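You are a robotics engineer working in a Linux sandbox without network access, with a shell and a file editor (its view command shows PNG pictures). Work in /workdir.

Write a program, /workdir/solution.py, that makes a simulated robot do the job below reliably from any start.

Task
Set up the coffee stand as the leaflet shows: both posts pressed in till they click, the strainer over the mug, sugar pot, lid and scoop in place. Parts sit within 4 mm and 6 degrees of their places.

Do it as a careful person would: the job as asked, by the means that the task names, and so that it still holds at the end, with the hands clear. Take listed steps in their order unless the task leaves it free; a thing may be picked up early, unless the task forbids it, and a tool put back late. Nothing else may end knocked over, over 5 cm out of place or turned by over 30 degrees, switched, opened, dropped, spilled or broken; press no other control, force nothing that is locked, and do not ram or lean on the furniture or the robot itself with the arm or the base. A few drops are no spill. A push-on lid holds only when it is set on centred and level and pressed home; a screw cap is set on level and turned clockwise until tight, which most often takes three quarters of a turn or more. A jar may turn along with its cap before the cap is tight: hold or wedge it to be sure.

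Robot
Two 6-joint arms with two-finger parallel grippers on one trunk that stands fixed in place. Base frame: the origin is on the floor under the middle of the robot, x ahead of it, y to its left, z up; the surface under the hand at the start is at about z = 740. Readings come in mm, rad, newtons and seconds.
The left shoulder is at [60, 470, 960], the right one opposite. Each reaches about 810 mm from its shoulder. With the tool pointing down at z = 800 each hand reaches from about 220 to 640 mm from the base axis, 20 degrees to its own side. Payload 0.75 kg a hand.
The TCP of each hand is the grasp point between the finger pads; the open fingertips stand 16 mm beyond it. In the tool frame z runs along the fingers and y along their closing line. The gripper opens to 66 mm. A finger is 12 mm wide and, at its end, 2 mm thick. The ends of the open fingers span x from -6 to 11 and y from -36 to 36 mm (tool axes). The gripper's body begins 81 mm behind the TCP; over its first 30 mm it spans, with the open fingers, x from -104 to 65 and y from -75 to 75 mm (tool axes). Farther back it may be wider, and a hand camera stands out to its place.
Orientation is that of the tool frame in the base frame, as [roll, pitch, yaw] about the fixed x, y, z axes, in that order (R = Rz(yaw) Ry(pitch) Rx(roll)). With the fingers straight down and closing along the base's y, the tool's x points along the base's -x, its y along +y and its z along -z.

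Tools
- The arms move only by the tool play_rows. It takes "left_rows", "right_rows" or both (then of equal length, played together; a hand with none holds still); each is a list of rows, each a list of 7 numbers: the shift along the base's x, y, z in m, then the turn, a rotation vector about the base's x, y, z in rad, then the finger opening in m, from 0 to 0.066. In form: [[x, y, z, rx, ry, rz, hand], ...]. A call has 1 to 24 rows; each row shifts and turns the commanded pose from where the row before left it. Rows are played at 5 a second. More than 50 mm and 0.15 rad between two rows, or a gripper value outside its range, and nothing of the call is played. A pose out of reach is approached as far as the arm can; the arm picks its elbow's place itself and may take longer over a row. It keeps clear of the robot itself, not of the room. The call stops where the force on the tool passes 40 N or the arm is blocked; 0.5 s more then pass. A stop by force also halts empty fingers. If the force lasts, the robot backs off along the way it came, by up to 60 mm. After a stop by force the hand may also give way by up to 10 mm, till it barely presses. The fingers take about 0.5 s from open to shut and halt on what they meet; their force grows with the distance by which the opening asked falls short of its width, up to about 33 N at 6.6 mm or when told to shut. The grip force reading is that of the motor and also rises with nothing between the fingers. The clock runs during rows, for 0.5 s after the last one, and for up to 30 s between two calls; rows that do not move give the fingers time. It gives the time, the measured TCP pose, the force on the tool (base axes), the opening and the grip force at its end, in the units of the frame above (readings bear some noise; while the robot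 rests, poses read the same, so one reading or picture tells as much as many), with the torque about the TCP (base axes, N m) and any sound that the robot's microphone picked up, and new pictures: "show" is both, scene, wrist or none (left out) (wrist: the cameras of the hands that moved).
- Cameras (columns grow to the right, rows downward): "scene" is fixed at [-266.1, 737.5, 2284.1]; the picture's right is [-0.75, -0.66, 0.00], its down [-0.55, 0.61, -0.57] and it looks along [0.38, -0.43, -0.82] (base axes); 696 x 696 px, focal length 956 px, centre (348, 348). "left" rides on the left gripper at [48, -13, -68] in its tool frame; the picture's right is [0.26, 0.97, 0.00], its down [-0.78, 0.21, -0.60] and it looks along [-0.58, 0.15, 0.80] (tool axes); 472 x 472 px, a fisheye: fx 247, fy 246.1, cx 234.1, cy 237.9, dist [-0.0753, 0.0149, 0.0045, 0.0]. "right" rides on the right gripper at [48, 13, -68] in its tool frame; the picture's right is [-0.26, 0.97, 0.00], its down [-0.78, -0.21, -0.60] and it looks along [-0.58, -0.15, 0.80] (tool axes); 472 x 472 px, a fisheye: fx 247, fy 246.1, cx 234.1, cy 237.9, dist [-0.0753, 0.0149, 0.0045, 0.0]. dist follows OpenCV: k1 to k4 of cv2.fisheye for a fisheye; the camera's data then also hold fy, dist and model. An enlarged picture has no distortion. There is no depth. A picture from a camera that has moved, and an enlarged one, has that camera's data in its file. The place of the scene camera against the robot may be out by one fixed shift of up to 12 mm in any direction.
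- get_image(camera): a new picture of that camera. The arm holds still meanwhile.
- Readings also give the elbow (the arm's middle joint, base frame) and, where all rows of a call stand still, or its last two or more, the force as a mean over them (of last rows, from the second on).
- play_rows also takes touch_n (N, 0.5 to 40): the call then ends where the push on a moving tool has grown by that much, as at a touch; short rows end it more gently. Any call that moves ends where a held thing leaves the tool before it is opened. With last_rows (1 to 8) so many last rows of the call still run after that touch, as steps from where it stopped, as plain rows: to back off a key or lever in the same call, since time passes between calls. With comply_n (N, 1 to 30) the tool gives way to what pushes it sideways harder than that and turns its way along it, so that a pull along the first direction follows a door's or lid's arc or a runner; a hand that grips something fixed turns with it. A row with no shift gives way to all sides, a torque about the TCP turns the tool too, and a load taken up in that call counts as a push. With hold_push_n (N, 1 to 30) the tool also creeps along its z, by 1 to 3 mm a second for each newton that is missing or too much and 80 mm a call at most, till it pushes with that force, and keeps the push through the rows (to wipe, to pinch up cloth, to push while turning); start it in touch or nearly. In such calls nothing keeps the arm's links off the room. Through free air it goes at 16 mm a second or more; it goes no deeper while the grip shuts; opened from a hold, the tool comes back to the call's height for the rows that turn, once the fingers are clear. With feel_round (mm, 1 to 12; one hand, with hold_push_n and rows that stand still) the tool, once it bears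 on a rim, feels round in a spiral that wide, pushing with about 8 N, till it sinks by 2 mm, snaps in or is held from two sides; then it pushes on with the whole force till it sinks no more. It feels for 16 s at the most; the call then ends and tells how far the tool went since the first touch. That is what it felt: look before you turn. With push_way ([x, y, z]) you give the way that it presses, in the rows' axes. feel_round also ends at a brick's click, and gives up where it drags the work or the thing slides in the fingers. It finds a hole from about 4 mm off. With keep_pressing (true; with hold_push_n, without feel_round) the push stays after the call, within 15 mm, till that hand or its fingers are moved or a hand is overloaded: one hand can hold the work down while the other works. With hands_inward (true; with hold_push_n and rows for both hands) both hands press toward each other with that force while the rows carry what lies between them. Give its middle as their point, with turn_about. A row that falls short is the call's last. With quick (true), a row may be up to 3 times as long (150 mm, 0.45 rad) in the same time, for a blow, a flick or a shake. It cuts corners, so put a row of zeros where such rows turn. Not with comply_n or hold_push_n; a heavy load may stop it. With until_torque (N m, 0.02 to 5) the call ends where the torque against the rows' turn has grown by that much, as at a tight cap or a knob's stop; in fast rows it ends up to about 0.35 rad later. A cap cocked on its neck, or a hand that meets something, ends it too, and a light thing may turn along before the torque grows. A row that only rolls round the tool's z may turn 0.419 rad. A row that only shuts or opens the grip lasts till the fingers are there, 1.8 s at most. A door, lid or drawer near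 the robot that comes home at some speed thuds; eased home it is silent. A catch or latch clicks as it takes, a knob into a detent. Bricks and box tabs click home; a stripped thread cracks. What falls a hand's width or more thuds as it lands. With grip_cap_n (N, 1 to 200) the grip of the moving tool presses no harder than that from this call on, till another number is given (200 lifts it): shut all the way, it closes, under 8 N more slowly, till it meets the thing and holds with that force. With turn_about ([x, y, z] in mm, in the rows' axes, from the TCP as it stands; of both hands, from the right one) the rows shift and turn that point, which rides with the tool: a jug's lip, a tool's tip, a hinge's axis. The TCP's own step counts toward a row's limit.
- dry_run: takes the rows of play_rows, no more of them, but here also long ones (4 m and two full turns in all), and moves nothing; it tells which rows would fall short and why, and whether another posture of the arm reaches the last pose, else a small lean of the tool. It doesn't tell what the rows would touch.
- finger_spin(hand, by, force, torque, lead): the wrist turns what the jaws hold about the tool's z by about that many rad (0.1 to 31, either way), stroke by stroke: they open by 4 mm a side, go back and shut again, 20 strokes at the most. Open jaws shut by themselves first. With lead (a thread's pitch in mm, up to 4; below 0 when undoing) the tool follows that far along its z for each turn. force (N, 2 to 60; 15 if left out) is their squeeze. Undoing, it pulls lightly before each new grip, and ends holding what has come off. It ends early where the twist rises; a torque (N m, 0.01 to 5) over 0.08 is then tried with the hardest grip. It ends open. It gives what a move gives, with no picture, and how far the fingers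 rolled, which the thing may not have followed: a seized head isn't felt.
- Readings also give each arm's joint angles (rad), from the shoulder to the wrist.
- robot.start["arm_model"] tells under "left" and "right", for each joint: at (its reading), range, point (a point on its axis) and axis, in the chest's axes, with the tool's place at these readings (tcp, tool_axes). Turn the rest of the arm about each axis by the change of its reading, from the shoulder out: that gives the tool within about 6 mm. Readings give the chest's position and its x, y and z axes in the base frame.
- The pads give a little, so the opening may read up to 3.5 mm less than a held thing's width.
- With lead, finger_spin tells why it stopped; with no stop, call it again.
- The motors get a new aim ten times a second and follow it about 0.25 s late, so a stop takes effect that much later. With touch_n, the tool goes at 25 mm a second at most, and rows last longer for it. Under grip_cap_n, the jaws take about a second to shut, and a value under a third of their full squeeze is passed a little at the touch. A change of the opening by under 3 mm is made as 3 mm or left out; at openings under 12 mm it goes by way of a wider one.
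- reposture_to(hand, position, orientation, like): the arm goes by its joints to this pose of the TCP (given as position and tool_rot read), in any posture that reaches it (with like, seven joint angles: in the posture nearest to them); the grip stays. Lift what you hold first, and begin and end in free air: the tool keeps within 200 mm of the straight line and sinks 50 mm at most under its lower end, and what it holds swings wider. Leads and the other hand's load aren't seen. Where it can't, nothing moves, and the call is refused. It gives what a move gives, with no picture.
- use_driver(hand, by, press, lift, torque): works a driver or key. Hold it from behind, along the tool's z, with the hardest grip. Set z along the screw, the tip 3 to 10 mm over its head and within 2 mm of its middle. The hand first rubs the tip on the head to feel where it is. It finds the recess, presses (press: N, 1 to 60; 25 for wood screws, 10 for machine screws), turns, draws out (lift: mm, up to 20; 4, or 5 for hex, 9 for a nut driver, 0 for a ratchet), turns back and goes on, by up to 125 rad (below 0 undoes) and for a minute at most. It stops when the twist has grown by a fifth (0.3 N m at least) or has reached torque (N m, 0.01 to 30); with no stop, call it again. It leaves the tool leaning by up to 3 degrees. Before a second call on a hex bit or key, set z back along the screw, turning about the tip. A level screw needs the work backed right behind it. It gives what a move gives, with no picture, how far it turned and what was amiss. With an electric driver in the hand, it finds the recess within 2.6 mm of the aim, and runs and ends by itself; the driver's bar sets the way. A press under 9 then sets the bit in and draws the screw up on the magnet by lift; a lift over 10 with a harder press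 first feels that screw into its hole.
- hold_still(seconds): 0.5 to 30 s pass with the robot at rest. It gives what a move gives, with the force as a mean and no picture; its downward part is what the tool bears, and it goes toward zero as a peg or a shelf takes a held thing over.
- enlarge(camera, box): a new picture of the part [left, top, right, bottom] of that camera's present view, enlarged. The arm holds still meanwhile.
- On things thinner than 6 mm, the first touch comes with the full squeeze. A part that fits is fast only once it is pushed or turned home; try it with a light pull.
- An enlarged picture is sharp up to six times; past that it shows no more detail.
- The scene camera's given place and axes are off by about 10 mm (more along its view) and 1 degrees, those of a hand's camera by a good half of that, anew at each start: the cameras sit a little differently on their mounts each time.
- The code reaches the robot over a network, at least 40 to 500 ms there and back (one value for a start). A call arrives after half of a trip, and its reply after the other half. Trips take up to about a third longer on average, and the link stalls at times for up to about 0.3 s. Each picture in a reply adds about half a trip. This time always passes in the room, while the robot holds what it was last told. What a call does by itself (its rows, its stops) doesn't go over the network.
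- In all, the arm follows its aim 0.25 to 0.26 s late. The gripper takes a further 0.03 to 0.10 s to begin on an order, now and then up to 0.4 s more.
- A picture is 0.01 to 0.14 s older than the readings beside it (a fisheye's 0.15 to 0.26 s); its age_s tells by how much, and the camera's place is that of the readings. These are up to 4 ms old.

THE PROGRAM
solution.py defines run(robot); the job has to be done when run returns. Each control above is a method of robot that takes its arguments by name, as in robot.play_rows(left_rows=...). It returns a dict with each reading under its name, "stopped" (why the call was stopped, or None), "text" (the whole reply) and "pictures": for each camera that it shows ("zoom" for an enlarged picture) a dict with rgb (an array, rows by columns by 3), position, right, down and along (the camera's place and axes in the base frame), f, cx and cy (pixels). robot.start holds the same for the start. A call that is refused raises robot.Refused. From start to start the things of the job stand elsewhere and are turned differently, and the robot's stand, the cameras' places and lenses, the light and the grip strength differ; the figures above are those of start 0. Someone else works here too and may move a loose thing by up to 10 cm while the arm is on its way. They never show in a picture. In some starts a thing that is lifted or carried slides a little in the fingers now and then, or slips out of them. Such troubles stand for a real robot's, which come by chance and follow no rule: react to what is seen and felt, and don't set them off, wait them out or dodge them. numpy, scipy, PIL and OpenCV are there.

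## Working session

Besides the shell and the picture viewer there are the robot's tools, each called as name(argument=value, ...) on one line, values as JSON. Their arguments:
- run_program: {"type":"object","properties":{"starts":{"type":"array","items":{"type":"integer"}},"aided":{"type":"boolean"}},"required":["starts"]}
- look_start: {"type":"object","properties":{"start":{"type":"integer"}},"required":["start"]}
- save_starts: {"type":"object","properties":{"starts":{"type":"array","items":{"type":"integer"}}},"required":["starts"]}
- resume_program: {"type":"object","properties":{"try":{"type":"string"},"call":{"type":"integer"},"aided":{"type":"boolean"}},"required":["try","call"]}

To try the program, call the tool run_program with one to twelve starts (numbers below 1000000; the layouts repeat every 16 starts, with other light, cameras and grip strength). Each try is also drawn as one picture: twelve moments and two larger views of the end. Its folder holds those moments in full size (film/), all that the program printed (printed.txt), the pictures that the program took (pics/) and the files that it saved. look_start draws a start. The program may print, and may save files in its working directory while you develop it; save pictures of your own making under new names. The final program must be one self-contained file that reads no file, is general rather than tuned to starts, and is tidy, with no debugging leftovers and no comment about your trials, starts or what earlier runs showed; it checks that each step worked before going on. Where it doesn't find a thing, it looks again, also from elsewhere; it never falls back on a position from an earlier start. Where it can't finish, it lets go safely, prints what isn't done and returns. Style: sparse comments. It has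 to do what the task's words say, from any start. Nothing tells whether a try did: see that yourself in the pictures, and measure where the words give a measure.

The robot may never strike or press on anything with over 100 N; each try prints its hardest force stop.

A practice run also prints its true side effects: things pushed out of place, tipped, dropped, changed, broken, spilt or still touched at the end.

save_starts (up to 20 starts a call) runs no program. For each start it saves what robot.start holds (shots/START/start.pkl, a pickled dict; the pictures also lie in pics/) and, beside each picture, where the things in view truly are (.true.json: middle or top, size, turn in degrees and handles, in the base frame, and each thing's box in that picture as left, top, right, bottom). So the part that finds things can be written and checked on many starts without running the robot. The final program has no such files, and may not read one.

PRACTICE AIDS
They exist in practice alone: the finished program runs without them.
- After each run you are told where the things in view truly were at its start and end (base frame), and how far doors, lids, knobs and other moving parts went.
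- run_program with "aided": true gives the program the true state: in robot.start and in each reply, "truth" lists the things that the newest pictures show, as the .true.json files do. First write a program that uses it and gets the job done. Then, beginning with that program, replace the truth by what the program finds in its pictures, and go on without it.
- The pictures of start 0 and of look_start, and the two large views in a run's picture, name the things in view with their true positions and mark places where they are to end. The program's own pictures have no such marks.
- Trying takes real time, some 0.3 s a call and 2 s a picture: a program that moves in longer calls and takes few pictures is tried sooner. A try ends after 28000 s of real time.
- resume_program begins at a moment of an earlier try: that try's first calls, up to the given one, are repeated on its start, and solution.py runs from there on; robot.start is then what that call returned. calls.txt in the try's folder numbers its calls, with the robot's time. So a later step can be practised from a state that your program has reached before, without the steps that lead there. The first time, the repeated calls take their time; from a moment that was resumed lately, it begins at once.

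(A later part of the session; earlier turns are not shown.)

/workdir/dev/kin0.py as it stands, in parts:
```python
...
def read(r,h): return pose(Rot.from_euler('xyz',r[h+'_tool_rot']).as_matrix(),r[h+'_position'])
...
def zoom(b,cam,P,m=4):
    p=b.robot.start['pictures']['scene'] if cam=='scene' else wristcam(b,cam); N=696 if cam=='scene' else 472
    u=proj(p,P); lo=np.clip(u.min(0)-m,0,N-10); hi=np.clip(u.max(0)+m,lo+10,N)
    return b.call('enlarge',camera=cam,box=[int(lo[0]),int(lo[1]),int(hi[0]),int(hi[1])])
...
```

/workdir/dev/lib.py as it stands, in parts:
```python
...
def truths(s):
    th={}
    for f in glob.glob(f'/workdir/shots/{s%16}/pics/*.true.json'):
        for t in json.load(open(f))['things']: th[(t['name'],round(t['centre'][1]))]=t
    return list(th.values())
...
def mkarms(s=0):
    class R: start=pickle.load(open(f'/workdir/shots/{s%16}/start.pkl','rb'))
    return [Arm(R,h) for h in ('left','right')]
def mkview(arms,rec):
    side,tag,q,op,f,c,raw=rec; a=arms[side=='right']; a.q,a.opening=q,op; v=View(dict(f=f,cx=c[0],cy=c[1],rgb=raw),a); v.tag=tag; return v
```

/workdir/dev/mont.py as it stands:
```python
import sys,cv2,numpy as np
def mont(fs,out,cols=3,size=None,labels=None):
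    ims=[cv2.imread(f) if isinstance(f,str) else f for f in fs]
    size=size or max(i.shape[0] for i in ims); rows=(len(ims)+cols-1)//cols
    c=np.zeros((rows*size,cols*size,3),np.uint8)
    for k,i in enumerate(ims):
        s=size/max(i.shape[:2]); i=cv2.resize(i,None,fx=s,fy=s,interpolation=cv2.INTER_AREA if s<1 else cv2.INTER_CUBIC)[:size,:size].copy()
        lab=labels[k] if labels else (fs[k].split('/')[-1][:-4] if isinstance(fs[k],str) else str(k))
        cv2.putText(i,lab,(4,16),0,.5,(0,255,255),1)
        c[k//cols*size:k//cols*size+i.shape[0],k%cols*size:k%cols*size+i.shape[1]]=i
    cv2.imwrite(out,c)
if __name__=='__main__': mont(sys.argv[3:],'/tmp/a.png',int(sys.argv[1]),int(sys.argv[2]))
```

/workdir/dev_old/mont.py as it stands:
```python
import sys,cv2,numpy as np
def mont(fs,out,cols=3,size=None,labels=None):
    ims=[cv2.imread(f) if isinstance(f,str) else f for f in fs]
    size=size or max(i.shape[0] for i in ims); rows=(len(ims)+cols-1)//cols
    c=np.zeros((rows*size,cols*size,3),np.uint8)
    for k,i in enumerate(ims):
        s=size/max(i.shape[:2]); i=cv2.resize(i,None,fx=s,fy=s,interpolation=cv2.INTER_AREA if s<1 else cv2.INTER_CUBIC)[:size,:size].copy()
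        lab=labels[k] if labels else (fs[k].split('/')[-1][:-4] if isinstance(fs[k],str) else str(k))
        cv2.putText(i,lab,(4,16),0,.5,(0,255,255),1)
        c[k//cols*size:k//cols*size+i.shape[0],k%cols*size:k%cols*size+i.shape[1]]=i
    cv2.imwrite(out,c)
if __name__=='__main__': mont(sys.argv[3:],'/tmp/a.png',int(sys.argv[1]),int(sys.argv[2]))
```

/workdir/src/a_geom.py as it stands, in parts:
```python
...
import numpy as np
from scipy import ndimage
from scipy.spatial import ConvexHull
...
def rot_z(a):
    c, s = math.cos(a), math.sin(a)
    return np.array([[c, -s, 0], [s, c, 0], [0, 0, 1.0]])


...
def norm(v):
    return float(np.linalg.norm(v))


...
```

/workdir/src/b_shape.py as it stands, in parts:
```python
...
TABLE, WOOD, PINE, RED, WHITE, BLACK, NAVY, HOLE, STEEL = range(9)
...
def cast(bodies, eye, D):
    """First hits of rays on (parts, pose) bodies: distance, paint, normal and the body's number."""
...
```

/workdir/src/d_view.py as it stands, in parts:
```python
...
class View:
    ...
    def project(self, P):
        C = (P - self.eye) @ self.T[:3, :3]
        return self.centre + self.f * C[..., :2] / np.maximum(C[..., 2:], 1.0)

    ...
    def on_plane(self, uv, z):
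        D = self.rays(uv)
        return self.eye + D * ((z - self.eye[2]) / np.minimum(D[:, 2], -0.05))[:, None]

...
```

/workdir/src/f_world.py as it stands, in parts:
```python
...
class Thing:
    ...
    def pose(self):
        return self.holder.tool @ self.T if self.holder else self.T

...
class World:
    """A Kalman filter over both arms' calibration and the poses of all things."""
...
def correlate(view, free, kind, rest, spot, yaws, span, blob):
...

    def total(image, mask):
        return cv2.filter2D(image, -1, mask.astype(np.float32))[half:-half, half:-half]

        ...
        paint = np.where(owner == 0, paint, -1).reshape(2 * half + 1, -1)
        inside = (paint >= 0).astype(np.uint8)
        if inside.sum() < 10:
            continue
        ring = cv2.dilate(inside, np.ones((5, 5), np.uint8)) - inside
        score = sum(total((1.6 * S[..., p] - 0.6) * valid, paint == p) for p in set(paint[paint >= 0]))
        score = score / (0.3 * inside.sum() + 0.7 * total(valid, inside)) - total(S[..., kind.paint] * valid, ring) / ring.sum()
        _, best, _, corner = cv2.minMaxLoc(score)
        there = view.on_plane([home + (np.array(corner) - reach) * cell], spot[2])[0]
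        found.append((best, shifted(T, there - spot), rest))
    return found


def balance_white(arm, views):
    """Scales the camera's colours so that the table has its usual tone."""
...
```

```bash
cd /workdir; python3 - <<'E'
import re
p='src/f_world.py'; s=open(p).read()
old=s[s.index("    def total(image, mask):"):s.index("        there = view.on_plane([home")]
new='''    size = (fft.next_fast_len(len(grid), True),) * 2
    spectra = fft.rfft2(np.moveaxis(np.dstack([S, np.ones_like(valid)]), -1, 0) * valid, size)

    def total(*terms):
        product = sum(spectrum * fft.rfft2(mask.astype(np.float32), size).conj() for spectrum, mask in terms)
        return fft.irfft2(product, size)[:2 * reach + 1, :2 * reach + 1]

    for yaw in yaws:
        T = pose(rot_z(yaw) @ rest[:3, :3])
        T[:3, 3] = spot - T[:3, :3] @ kind.mid
        _, paint, _, owner = cast([(kind.shape, T)], view.eye, D)
        paint = np.where(owner == 0, paint, -1).reshape(2 * half + 1, -1)
        inside = (paint >= 0).astype(np.uint8)
        if inside.sum() < 10:
            continue
        ring = cv2.dilate(inside, np.ones((5, 5), np.uint8)) - inside
        score = total(*[(1.6 * spectra[p] - 0.6 * spectra[-1], paint == p) for p in set(paint[paint >= 0])])
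        score /= 0.3 * inside.sum() + 0.7 * total((spectra[-1], inside))
        _, best, _, corner = cv2.minMaxLoc(score - total((spectra[kind.paint], ring)) / ring.sum())
'''
s=s.replace(old,new); open(p,'w').write(s)
p='src/a_geom.py'; s=open(p).read(); s=s.replace("from scipy import ndimage","from scipy import fft"); open(p,'w').write(s)
E
grep -n ndimage src/*; export OMP_NUM_THREADS=1 OPENBLAS_NUM_THREADS=1; (python3 dev/t_survey.py 0 2 3 5 6 7 > /tmp/o1 2>&1 &  python3 dev/t_survey.py 8 10 11 12 13 15 > /tmp/o2 2>&1; wait; cat /tmp/o1 /tmp/o2)
```

```text
base 3.5 yoke 3.7 post_a 3.6 post_b 3.9 strain 2.8 beaker 2.7 pot 2.8 lid 2.3 mug 4.5 rest 3.4 scoop 3.9
0 24s [0.98 0.92 0.96 0.97] base 3.5 yoke 3.3 post_a 4.7 post_b 3.7 strain 2.9 beaker 2.7 pot 2.6 lid 1.6 mug 4.5 rest 3.0 scoop 3.8 
     base1.64 leaf369.20 bloc1.57 yoke1.45 post0.94 post0.94 stra1.66 pot1.68 lid1.67 mug1.23 rest1.53 scoo1.68 (array([845.,  75.]), 4)
base 5.6!! yoke 6.6!! post_a 12.2!! post_b 11.4!! strain 6.8!! beaker 6.9!! pot 8.5!! lid 5.8!! mug 5.0@-2 scoop 7.0!!
2 20s [0.94 0.94 0.97 0.96] base 6.7!! yoke 8.4!! post_a 10.1!! post_b 9.1!! strain 7.6!! beaker 6.9!! pot 9.7!! lid 6.4!! mug 5.0@-2 scoop 8.7!! 
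     base1.67 leaf388.39 bloc1.29 yoke1.62 post0.92 post0.92 stra1.52 pot1.54 lid1.76 mug1.07 rest1.45 scoo1.56 (array([875.,  50.]), -8)
base 1.8 yoke 2.1 post_a 1.9 post_b 2.3 strain 3.4 beaker 3.4 pot 2.0 lid 2.9 mug 11.3@56!! scoop 3.3
3 20s [0.94 0.93 0.97 0.94] base 2.2 yoke 2.4 post_a 2.6 post_b 3.0z-2 strain 3.7 beaker 3.4 pot 2.4 lid 3.1 mug 11.1@56!! scoop 3.3 
     base1.67 leaf336.64 bloc1.52 yoke1.52 post0.91 post0.94 stra1.59 pot1.64 lid1.70 mug1.19 rest1.69 scoo1.47 (array([875.,  75.]), 0)
base 10.8!! block 8.2!! yoke 6.8!! post_a 7.2!! post_b 7.6!! strain 12.9!! pot 12.6!! lid 14.0!! mug 23.3@82!! rest 7.1!! scoop 7.8@2!!
5 20s [0.91 0.94 0.54 0.52] base 12.0!! block 9.0!! yoke 7.5!! post_a 8.2!! post_b 8.6!! strain 14.0!! pot 13.9!! lid 14.4!! mug 23.3@82!! rest 7.6!! scoop 8.3@2!! 
     base1.73 leaf416.31 bloc1.56 yoke1.63 post0.94 post0.95 stra1.54 pot1.60 lid1.72 mug1.10 rest1.49 scoo1.73 (array([845.,   0.]), 0)
base 3.4 block 5.3!! yoke 4.8z-3!! post_a 5.4!! post_b 4.3 strain 2.8 beaker 2.6 pot 3.2 lid 2.0 mug 22.0@149!! rest 5.0 scoop 3.2
6 23s [0.98 0.94 0.98 0.95] base 4.6 block 5.1!! yoke 4.8z-2!! post_a 4.9 post_b 4.7 strain 4.2 beaker 2.6 pot 3.8 lid 3.3 mug 22.0@149!! rest 4.7 scoop 3.6 
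     base1.67 leaf462.37 bloc1.45 yoke1.57 post0.92 post0.93 stra1.64 pot1.59 lid1.67 mug1.17 rest1.53 scoo1.52 (array([860.,  25.]), -4)
base 5.2!! yoke 4.1 post_a 4.5 post_b 4.6 strain 8.0!! pot 5.5!! lid 6.8!! mug 15.1@76!! rest 4.2 scoop 5.1!!
7 21s [0.98 0.97 0.97 0.95] base 5.7!! yoke 4.5 post_a 5.6!! post_b 5.5!! strain 8.6!! pot 5.9!! lid 7.4!! mug 15.5@76!! rest 4.6 scoop 5.7!! 
     base1.75 leaf415.66 bloc1.51 yoke1.53 post0.94 post0.94 stra1.57 pot1.49 lid1.72 mug1.24 rest1.65 scoo1.65 (array([830., 150.]), 0)
base 8.0!! yoke 8.2!! post_a 10.2!! post_b 10.4!! strain 9.0!! beaker 9.5!! pot 9.7!! lid 8.1!! mug 8.5@2!! scoop 9.6!!
8 22s [0.93 0.95 0.96 0.94] base 8.0!! yoke 8.3!! post_a 9.3!! post_b 9.5!! strain 9.0!! beaker 9.5!! pot 9.6!! lid 7.9!! mug 9.0@2!! scoop 9.4!! 
     base1.73 leaf390.29 bloc1.52 yoke1.40 post0.94 post0.94 stra1.60 pot1.67 lid1.63 mug1.29 rest1.15 scoo1.74 (array([890., -50.]), -4)
base 6.2!! block 5.5!! yoke 5.7z-2!! post_a 6.8!! post_b 7.2!! strain 6.5!! beaker 6.6!! pot 6.5!! lid 7.8!! mug 24.1@147!! rest 6.1!! scoop 4.8
10 20s [0.55 0.53 0.97 0.96] base 6.6!! block 5.5!! yoke 5.8z-3!! post_a 4.6z-2!! post_b 4.9 strain 6.7!! beaker 6.6!! pot 6.7!! lid 8.2!! mug 24.1@147!! rest 6.2!! scoop 5.0!! 
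     base1.72 leaf372.71 bloc1.24 yoke1.42 post0.91 post0.92 stra1.59 pot1.58 lid1.67 mug1.12 rest1.27 scoo1.47 (array([845., 175.]), -4)
base 1.8 block 2.0 yoke 1.2 post_a 2.5 post_b 2.5 strain 4.4 beaker 4.9 pot 5.1!! lid 5.3!! mug 16.2@-133!! rest 0.7 scoop 3.4
11 19s [0.98 0.95 0.98 0.95] base 2.0 block 2.6 yoke 0.9@2 post_a 2.2 post_b 2.0 strain 5.0!! beaker 4.9 pot 5.8!! lid 6.1!! mug 16.6@-133!! rest 1.0 scoop 3.9 
     base1.65 leaf415.86 bloc1.53 yoke1.65 post0.94 post0.94 stra1.69 pot1.63 lid1.74 mug1.03 rest1.68 scoo1.52 (array([830., -25.]), 0)
base 2.0 block 2.3 yoke 1.1 post_a 3.8 post_b 3.2 strain 3.5 beaker 5.3!! pot 4.2 lid 1.5 mug 17.1@-137!! rest 2.4 scoop 4.0
12 24s [0.91 0.97 0.99 0.96] base 2.4 block 2.5 yoke 0.9 post_a 3.8 post_b 2.9 strain 3.7 beaker 5.3!! pot 4.6 lid 1.9 mug 17.0@-137!! rest 2.2 scoop 4.0 
     base1.69 leaf368.92 bloc1.34 yoke1.61 post0.90 post0.95 stra1.55 pot1.63 lid1.70 mug1.31 rest1.70 scoo1.64 (array([ 860., -175.]), 0)
base 8.9!! block 9.3!! yoke 5.6!! post_a 8.1!! post_b 8.3!! strain 6.0!! beaker 5.7!! pot 6.0!! lid 5.6!! mug 4.9 rest 7.7!! scoop 9.3@3!!
13 22s [0.98 0.91 0.96 0.93] base 9.2!! block 9.8!! yoke 6.5!! post_a 8.9!! post_b 9.0!! strain 6.1!! beaker 5.7!! pot 6.3!! lid 5.9!! mug 5.0 rest 7.9!! scoop 9.4@3!! 
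     base1.73 leaf424.91 bloc1.39 yoke1.56 post0.91 post0.94 stra1.77 pot1.64 lid1.68 mug1.22 rest1.77 scoo1.59 (array([845.,  50.]), -8)
base 3.8 yoke 5.6!! post_a 7.5!! post_b 7.8!! strain 6.1!! beaker 7.6!! pot 4.9 lid 4.8 mug:MISSING rest 4.8 scoop 4.9
15 20s [0.93 0.97 0.97 0.9 ] base 3.8 yoke 5.4z-2!! post_a 4.2 post_b 4.8 strain 5.8!! beaker 7.6!! pot 4.9 lid 4.6 mug:MISSING rest 4.6 scoop 4.7 
     base1.74 leaf388.37 bloc1.36 yoke1.75 post0.94 post0.95 stra1.50 pot1.63 lid1.63 rest1.69 scoo1.52 (array([860., -50.]), 4)
```

```bash
cd /workdir; export OMP_NUM_THREADS=1 OPENBLAS_NUM_THREADS=1; cat > dev/t_mug.py <<'E'
exec(open('/workdir/dev/lib.py').read())
ims=[]
for s in (3,5,10,15):
    recs,_=pickle.load(open(f'/workdir/runs/007_start{s}/views.pkl','rb')); arms=mkarms(s); w=World(arms); V=[mkview(arms,r) for r in recs]
    for a in arms: balance_white(a,[v for v in V if v.arm is a])
    c=[t for t in truths(s) if 'mug' in t['name']][0]['centre']
    n=0
    for v in sorted([v for v in V if v.tag=='s'],key=lambda v:norm(v.eye-c)):
        uv=v.project(np.array(c))
        if v.inside(uv,30) and n<2:
            n+=1
            g=lambda im:cv2.resize(cv2.getRectSubPix(im,(110,110),tuple(map(float,uv))),None,fx=3,fy=3,interpolation=cv2.INTER_CUBIC)
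            ims+=[g(np.clip(v.rgb[:,:,::-1],0,255).astype(np.uint8)),g((v.S[...,[NAVY,TABLE,WHITE]]*255).astype(np.uint8).copy())]
mont(ims,'/tmp/a.png',4,280)
E
python3 dev/t_mug.py
```

```text
(no output)
```

View /tmp/a.png

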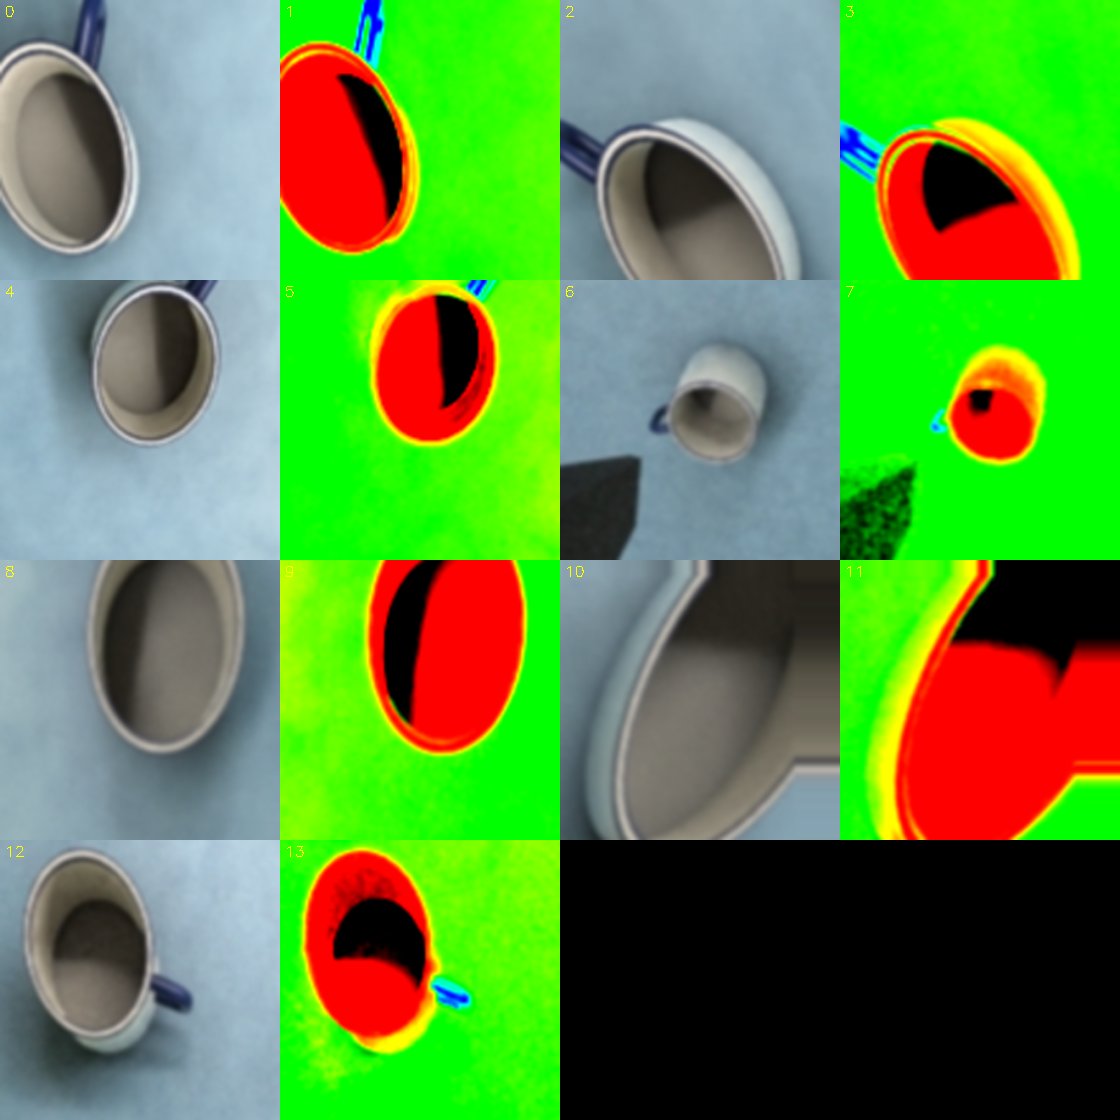

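```bash
cd /workdir; ls runs/004_start4/pics runs/005_start4/pics runs/005_start9/pics runs/004_start9/pics runs/004_start15/pics | grep png | tr '\n' ' '; python3 dev/mont.py 6 230 $(ls runs/005_start4/pics/*zoom.png | head -30)
```

```text
000_left.png 000_right.png 000_scene.png 004_scene.png 005_zoom.png 006_zoom.png 007_zoom.png 008_zoom.png 009_zoom.png 010_zoom.png 011_zoom.png 012_zoom.png 013_zoom.png 014_zoom.png 015_zoom.png 018_zoom.png 020_zoom.png 022_zoom.png 025_zoom.png 028_zoom.png 031_zoom.png 035_zoom.png 038_zoom.png 041_zoom.png 043_zoom.png 046_zoom.png 049_zoom.png 051_zoom.png 054_zoom.png 058_zoom.png 061_zoom.png 063_zoom.png 067_zoom.png 070_zoom.png 072_zoom.png 076_zoom.png 078_zoom.png 081_zoom.png 083_zoom.png 086_zoom.png 088_zoom.png 092_zoom.png 096_zoom.png 100_zoom.png 102_zoom.png 105_zoom.png 107_zoom.png 109_zoom.png 113_zoom.png 117_zoom.png 120_zoom.png 123_zoom.png 125_zoom.png 127_zoom.png 130_zoom.png 000_left.png 000_right.png 000_scene.png 004_scene.png 005_zoom.png 006_zoom.png 007_zoom.png 008_zoom.png 009_zoom.png 010_zoom.png 011_zoom.png 012_zoom.png 013_zoom.png 014_zoom.png 015_zoom.png 016_zoom.png 019_zoom.png 021_zoom.png 023_zoom.png 026_zoom.png 028_zoom.png 031_zoom.png 035_zoom.png 038_zoom.png 041_zoom.png 043_zoom.png 046_zoom.png 048_zoom.png 053_zoom.png 056_zoom.png 060_zoom.png 063_zoom.png 066_zoom.png 068_zoom.png 072_zoom.png 076_zoom.png 080_zoom.png 082_zoom.png 085_zoom.png 087_zoom.png 091_zoom.png 094_zoom.png 096_zoom.png 100_zoom.png 102_zoom.png 105_zoom.png 108_zoom.png 111_zoom.png 113_zoom.png 116_zoom.png 118_zoom.png 120_zoom.png 123_zoom.png 125_zoom.png 127_zoom.png 129_zoom.png 000_left.png 000_right.png 000_scene.png 004_scene.png 005_zoom.png 006_zoom.png 007_zoom.png 008_zoom.png 009_zoom.png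 010_zoom.png 011_zoom.png 012_zoom.png 013_zoom.png 014_zoom.png 015_zoom.png 018_zoom.png 020_zoom.png 023_zoom.png 026_zoom.png 029_zoom.png 033_zoom.png 036_zoom.png 038_zoom.png 041_zoom.png 044_zoom.png 048_zoom.png 052_zoom.png 055_zoom.png 059_zoom.png 063_zoom.png 066_zoom.png 068_zoom.png 071_zoom.png 075_zoom.png 078_zoom.png 081_zoom.png 084_zoom.png 086_zoom.png 089_zoom.png 091_zoom.png 094_zoom.png 096_zoom.png 100_zoom.png 102_zoom.png 105_zoom.png 107_zoom.png 109_zoom.png 113_zoom.png 115_zoom.png 119_zoom.png 123_zoom.png 125_zoom.png 129_zoom.png 132_zoom.png 136_zoom.png 000_left.png 000_right.png 000_scene.png 003_scene.png 007_zoom.png 011_zoom.png 014_zoom.png 016_zoom.png 019_zoom.png 021_zoom.png 024_zoom.png 026_zoom.png 029_zoom.png 031_zoom.png 035_zoom.png 038_zoom.png 040_zoom.png 043_zoom.png 045_zoom.png 049_zoom.png 052_zoom.png 055_zoom.png 057_zoom.png 061_zoom.png 063_zoom.png 067_zoom.png 071_zoom.png 075_zoom.png 078_zoom.png 080_zoom.png 082_zoom.png 086_zoom.png 089_zoom.png 091_zoom.png 093_zoom.png 095_zoom.png 099_zoom.png 102_zoom.png 104_zoom.png 106_zoom.png 000_left.png 000_right.png 000_scene.png 003_scene.png 005_zoom.png 008_zoom.png 010_zoom.png 013_zoom.png 015_zoom.png 018_zoom.png 020_zoom.png 023_zoom.png 027_zoom.png 030_zoom.png 032_zoom.png 036_zoom.png 040_zoom.png 042_zoom.png 045_zoom.png 048_zoom.png 052_zoom.png 054_zoom.png 058_zoom.png 062_zoom.png 066_zoom.png 069_zoom.png 071_zoom.png 075_zoom.png 079_zoom.png 083_zoom.png 085_zoom.png 087_zoom.png 090_zoom.png 092_zoom.png 094_zoom.png 098_zoom.png 102_zoom.png 106_zoom.png 
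```

View /tmp/a.png

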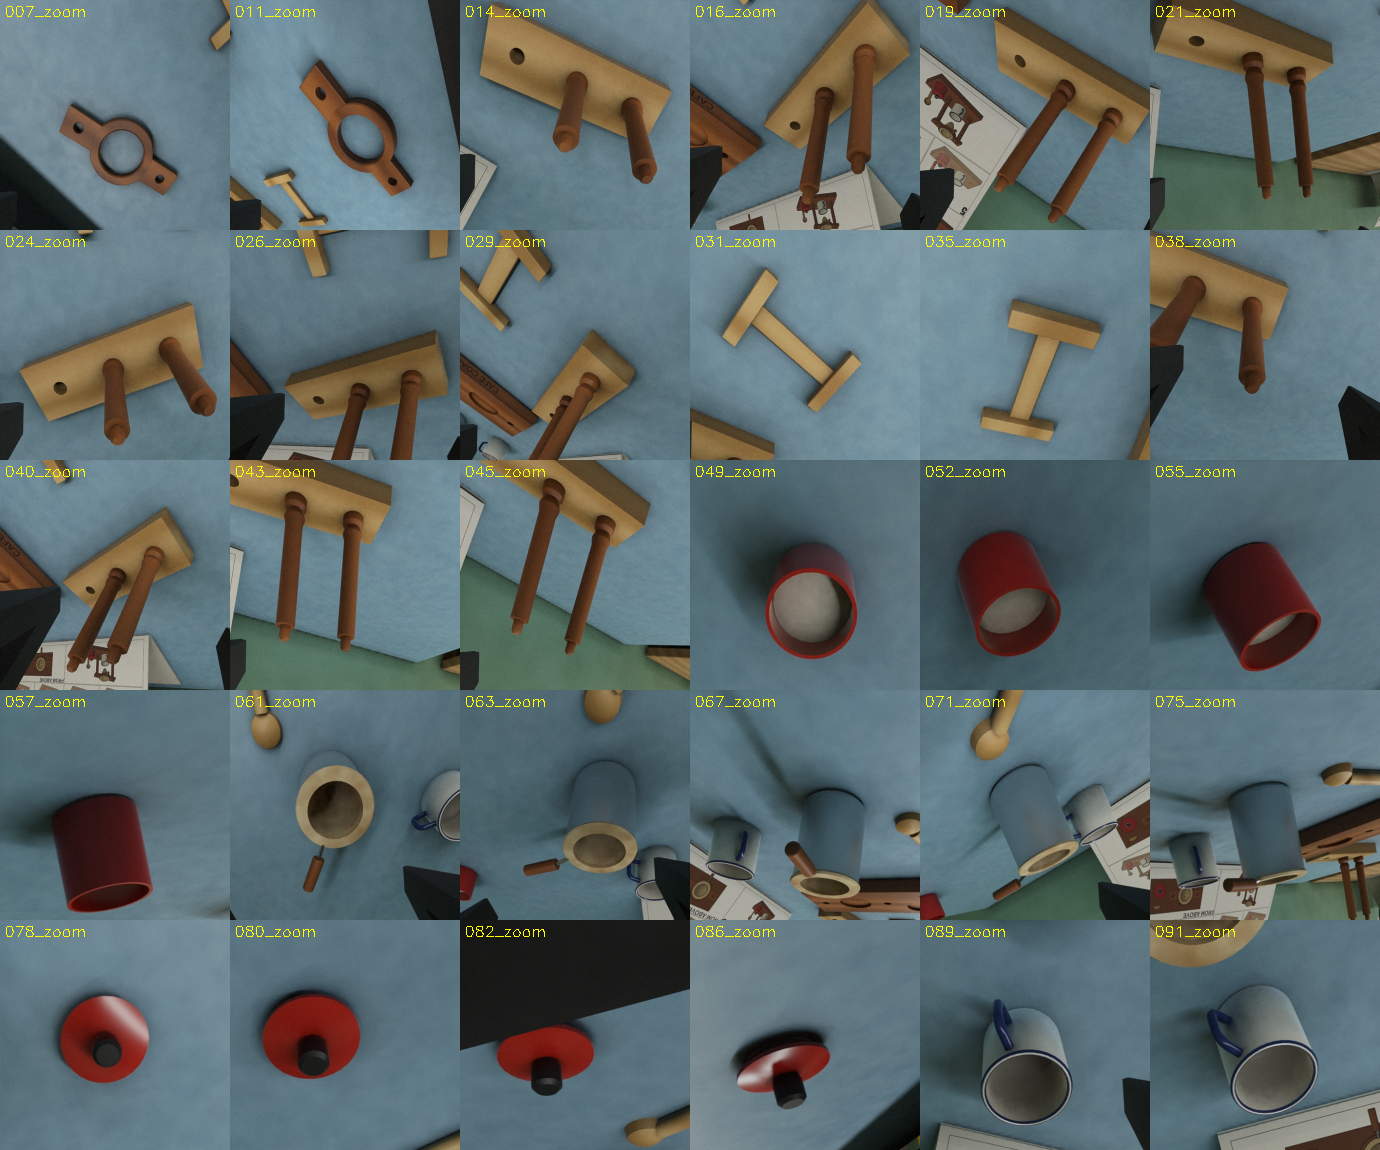

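```bash
cd /workdir; python3 - <<'E'
exec(open('/workdir/dev/lib.py').read())
ims=[];lab=[]
for r in ('004_start4','004_start9','004_start15','005_start9'):
    s=int(r.split('start')[1]); c=np.array([t for t in truths(s) if 'mug' in t['name']][0]['centre']); L=[]
    for f in sorted(glob.glob(f'runs/{r}/pics/*zoom.json')):
        d=json.load(open(f)); d=d.get('camera',d) if isinstance(d.get('camera'),dict) else d
        if 'position' not in d: print(d.keys()); break
        v=c-d['position']; z=v@d['along']
        if z>0 and norm(v)<300 and abs(v@d['right'])/z*d['f']<150 and abs(v@d['down'])/z*d['f']<150: L.append((-d['f']/z,f))
    for _,f in sorted(L)[:2]: ims.append(f[:-4]+'png'); lab.append(r)
mont(ims,'/tmp/a.png',4,330,lab)
for s in range(16): print(s,[(t['name'][:8],t['size']) for t in sorted(truths(s),key=lambda t:t['name']) if t['name'] in('enamel mug','sugar pot','stand base','ring yoke','turned post','flannel strainer')][:7])
E
```

```text
Traceback (most recent call last):
  File "<stdin>", line 11, in <module>
  File "/workdir/dev/mont.py", line 11, in mont
    cv2.imwrite(out,c)
    ~~~~~~~~~~~^^^^^^^
cv2.error: OpenCV(4.12.0) /io/opencv/modules/imgcodecs/src/loadsave.cpp:1146: error: (-215:Assertion failed) !_img.empty() in function 'imwrite'
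```

View /tmp/a.png

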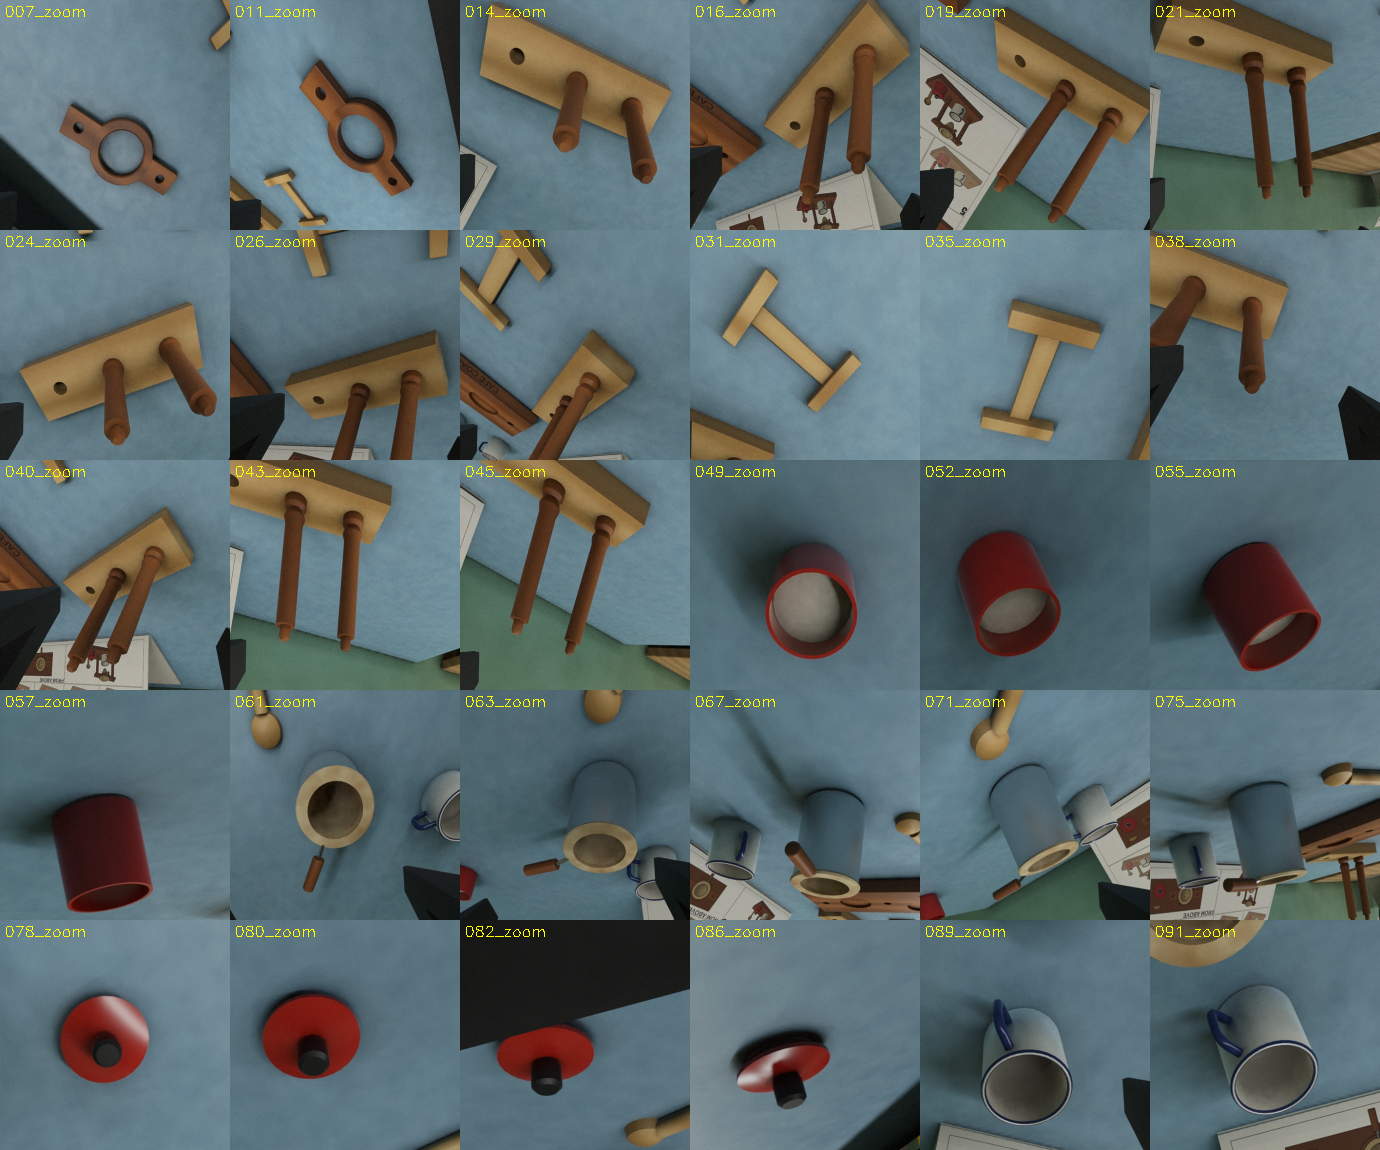

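```bash
cd /workdir; cat runs/005_start4/pics/089_zoom.json; echo; python3 - <<'E'
exec(open('/workdir/dev/lib.py').read())
for s in range(16): print(s,[(t['name'][:8],t['size']) for t in sorted(truths(s),key=lambda t:t['name']) if t['name'] in('enamel mug','sugar pot','stand base','ring yoke','flannel strainer')][:7])
E
python3 dev/mont.py 12 110 $(ls runs/005_start9/pics/*zoom.png) $(ls runs/004_start15/pics/*zoom.png | tail -24)
```

```text
{"position": [543.4, -202.4, 969.6], "right": [-0.3474, 0.9368, 0.0421], "down": [0.6568, 0.2111, 0.7239], "along": [0.6693, 0.2792, -0.6886], "f": 699.1, "cx": 191.9, "cy": 488.2, "age_s": 0.193}
0 [('enamel m', [55.0, 75.0, 56.0]), ('flannel ', [68.0, 116.0, 73.0]), ('ring yok', [152.0, 78.0, 12.0]), ('stand ba', [236.0, 112.0, 24.0]), ('sugar po', [49.0, 49.0, 46.0])]
1 [('enamel m', [55.0, 75.0, 56.0]), ('flannel ', [68.0, 116.0, 73.0]), ('ring yok', [152.0, 78.0, 12.0]), ('stand ba', [236.0, 112.0, 24.0]), ('sugar po', [49.0, 49.0, 46.0])]
2 [('enamel m', [55.0, 75.0, 56.0]), ('flannel ', [68.0, 116.0, 73.0]), ('ring yok', [152.0, 78.0, 12.0]), ('stand ba', [236.0, 112.0, 24.0]), ('sugar po', [49.0, 49.0, 46.0])]
3 [('enamel m', [55.0, 75.0, 56.0]), ('flannel ', [68.0, 116.0, 73.0]), ('ring yok', [152.0, 78.0, 12.0]), ('stand ba', [236.0, 112.0, 24.0]), ('sugar po', [49.0, 49.0, 46.0])]
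4 [('enamel m', [55.0, 75.0, 56.0]), ('flannel ', [68.0, 116.0, 73.0]), ('ring yok', [152.0, 78.0, 12.0]), ('stand ba', [236.0, 112.0, 24.0]), ('sugar po', [49.0, 49.0, 46.0])]
5 [('enamel m', [55.0, 75.0, 56.0]), ('flannel ', [68.0, 116.0, 73.0]), ('ring yok', [152.0, 78.0, 12.0]), ('stand ba', [236.0, 112.0, 24.0]), ('sugar po', [49.0, 49.0, 46.0])]
6 [('enamel m', [55.0, 75.0, 56.0]), ('flannel ', [68.0, 116.0, 73.0]), ('ring yok', [152.0, 78.0, 12.0]), ('stand ba', [236.0, 112.0, 24.0]), ('sugar po', [49.0, 49.0, 46.0])]
7 [('enamel m', [55.0, 75.0, 56.0]), ('flannel ', [68.0, 116.0, 73.0]), ('ring yok', [152.0, 78.0, 12.0]), ('stand ba', [236.0, 112.0, 24.0]), ('sugar po', [49.0, 49.0, 46.0])]
8 [('enamel m', [55.0, 75.0, 56.0]), ('flannel ', [68.0, 116.0, 73.0]), ('ring yok', [152.0, 78.0, 12.0]), ('stand ba', [236.0, 112.0, 24.0]), ('sugar po', [49.0, 49.0, 46.0])]
9 [('enamel m', [55.0, 75.0, 56.0]), ('flannel ', [68.0, 116.0, 73.0]), ('ring yok', [152.0, 78.0, 12.0]), ('stand ba', [236.0, 112.0, 24.0]), ('sugar po', [49.0, 49.0, 46.0])]
10 [('enamel m', [55.0, 75.0, 56.0]), ('flannel ', [68.0, 116.0, 73.0]), ('ring yok', [152.0, 78.0, 12.0]), ('stand ba', [236.0, 112.0, 24.0]), ('sugar po', [49.0, 49.0, 46.0])]
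11 [('enamel m', [55.0, 75.0, 56.0]), ('flannel ', [68.0, 116.0, 73.0]), ('ring yok', [152.0, 78.0, 12.0]), ('stand ba', [236.0, 112.0, 24.0]), ('sugar po', [49.0, 49.0, 46.0])]
12 [('enamel m', [55.0, 75.0, 56.0]), ('flannel ', [68.0, 116.0, 73.0]), ('ring yok', [152.0, 78.0, 12.0]), ('stand ba', [236.0, 112.0, 24.0]), ('sugar po', [49.0, 49.0, 46.0])]
13 [('enamel m', [55.0, 75.0, 56.0]), ('flannel ', [68.0, 116.0, 73.0]), ('ring yok', [152.0, 78.0, 12.0]), ('stand ba', [236.0, 112.0, 24.0]), ('sugar po', [49.0, 49.0, 46.0])]
14 [('enamel m', [55.0, 75.0, 56.0]), ('flannel ', [68.0, 116.0, 73.0]), ('ring yok', [152.0, 78.0, 12.0]), ('stand ba', [236.0, 112.0, 24.0]), ('sugar po', [49.0, 49.0, 46.0])]
15 [('enamel m', [55.0, 75.0, 56.0]), ('flannel ', [68.0, 116.0, 73.0]), ('ring yok', [152.0, 78.0, 12.0]), ('stand ba', [236.0, 112.0, 24.0]), ('sugar po', [49.0, 49.0, 46.0])]
```

View /tmp/a.png

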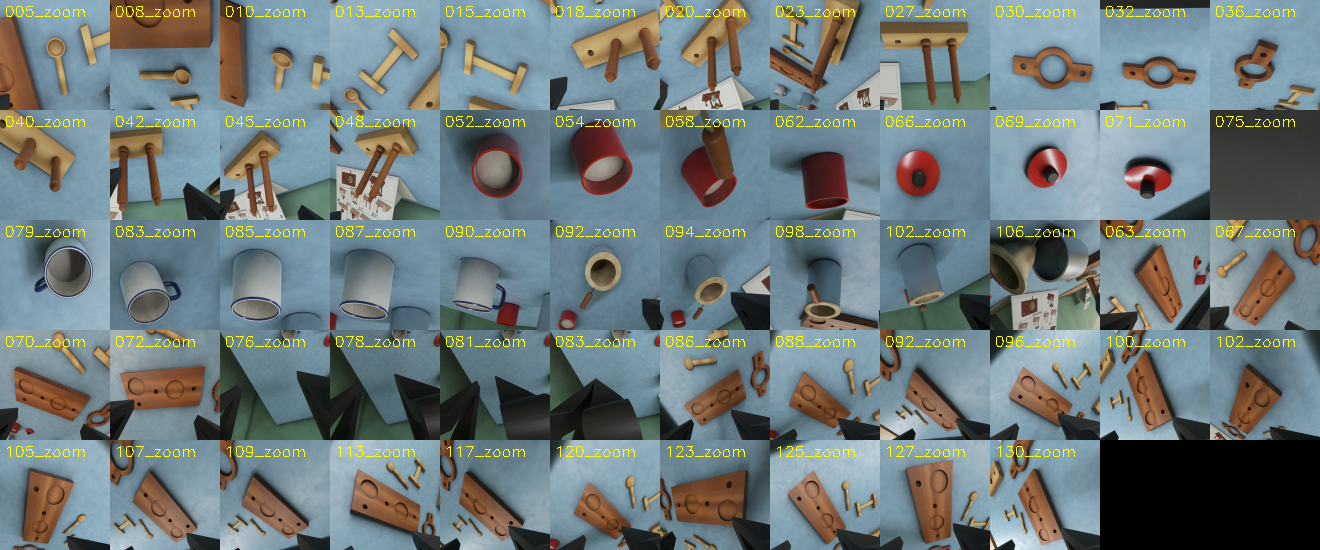

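```bash
cd /workdir; export OMP_NUM_THREADS=1 OPENBLAS_NUM_THREADS=1; cat > dev/t_mug.py <<'E'
exec(open('/workdir/dev/lib.py').read())
ims=[];lab=[]
for s in (0,2,3,5,6,7,8,10,11,12,13,15):
    recs,_=pickle.load(open(f'/workdir/runs/007_start{s}/views.pkl','rb')); arms=mkarms(s); w=World(arms); V=[mkview(arms,r) for r in recs]
    c=[t for t in truths(s) if 'mug' in t['name']][0]['centre']
    v=min([v for v in V if v.tag=='s' and v.inside(v.project(np.array(c)),30)],key=lambda v:norm(v.eye-c))
    uv=v.project(np.array(c))
    ims+=[cv2.resize(cv2.getRectSubPix(v.raw[:,:,::-1].copy(),(130,130),tuple(map(float,uv.round()))),None,fx=2,fy=2,interpolation=cv2.INTER_NEAREST)]; lab.append(str(s))
mont(ims,'/tmp/a.png',4,260,lab)
E
python3 dev/t_mug.py
```

```text
(no output)
```

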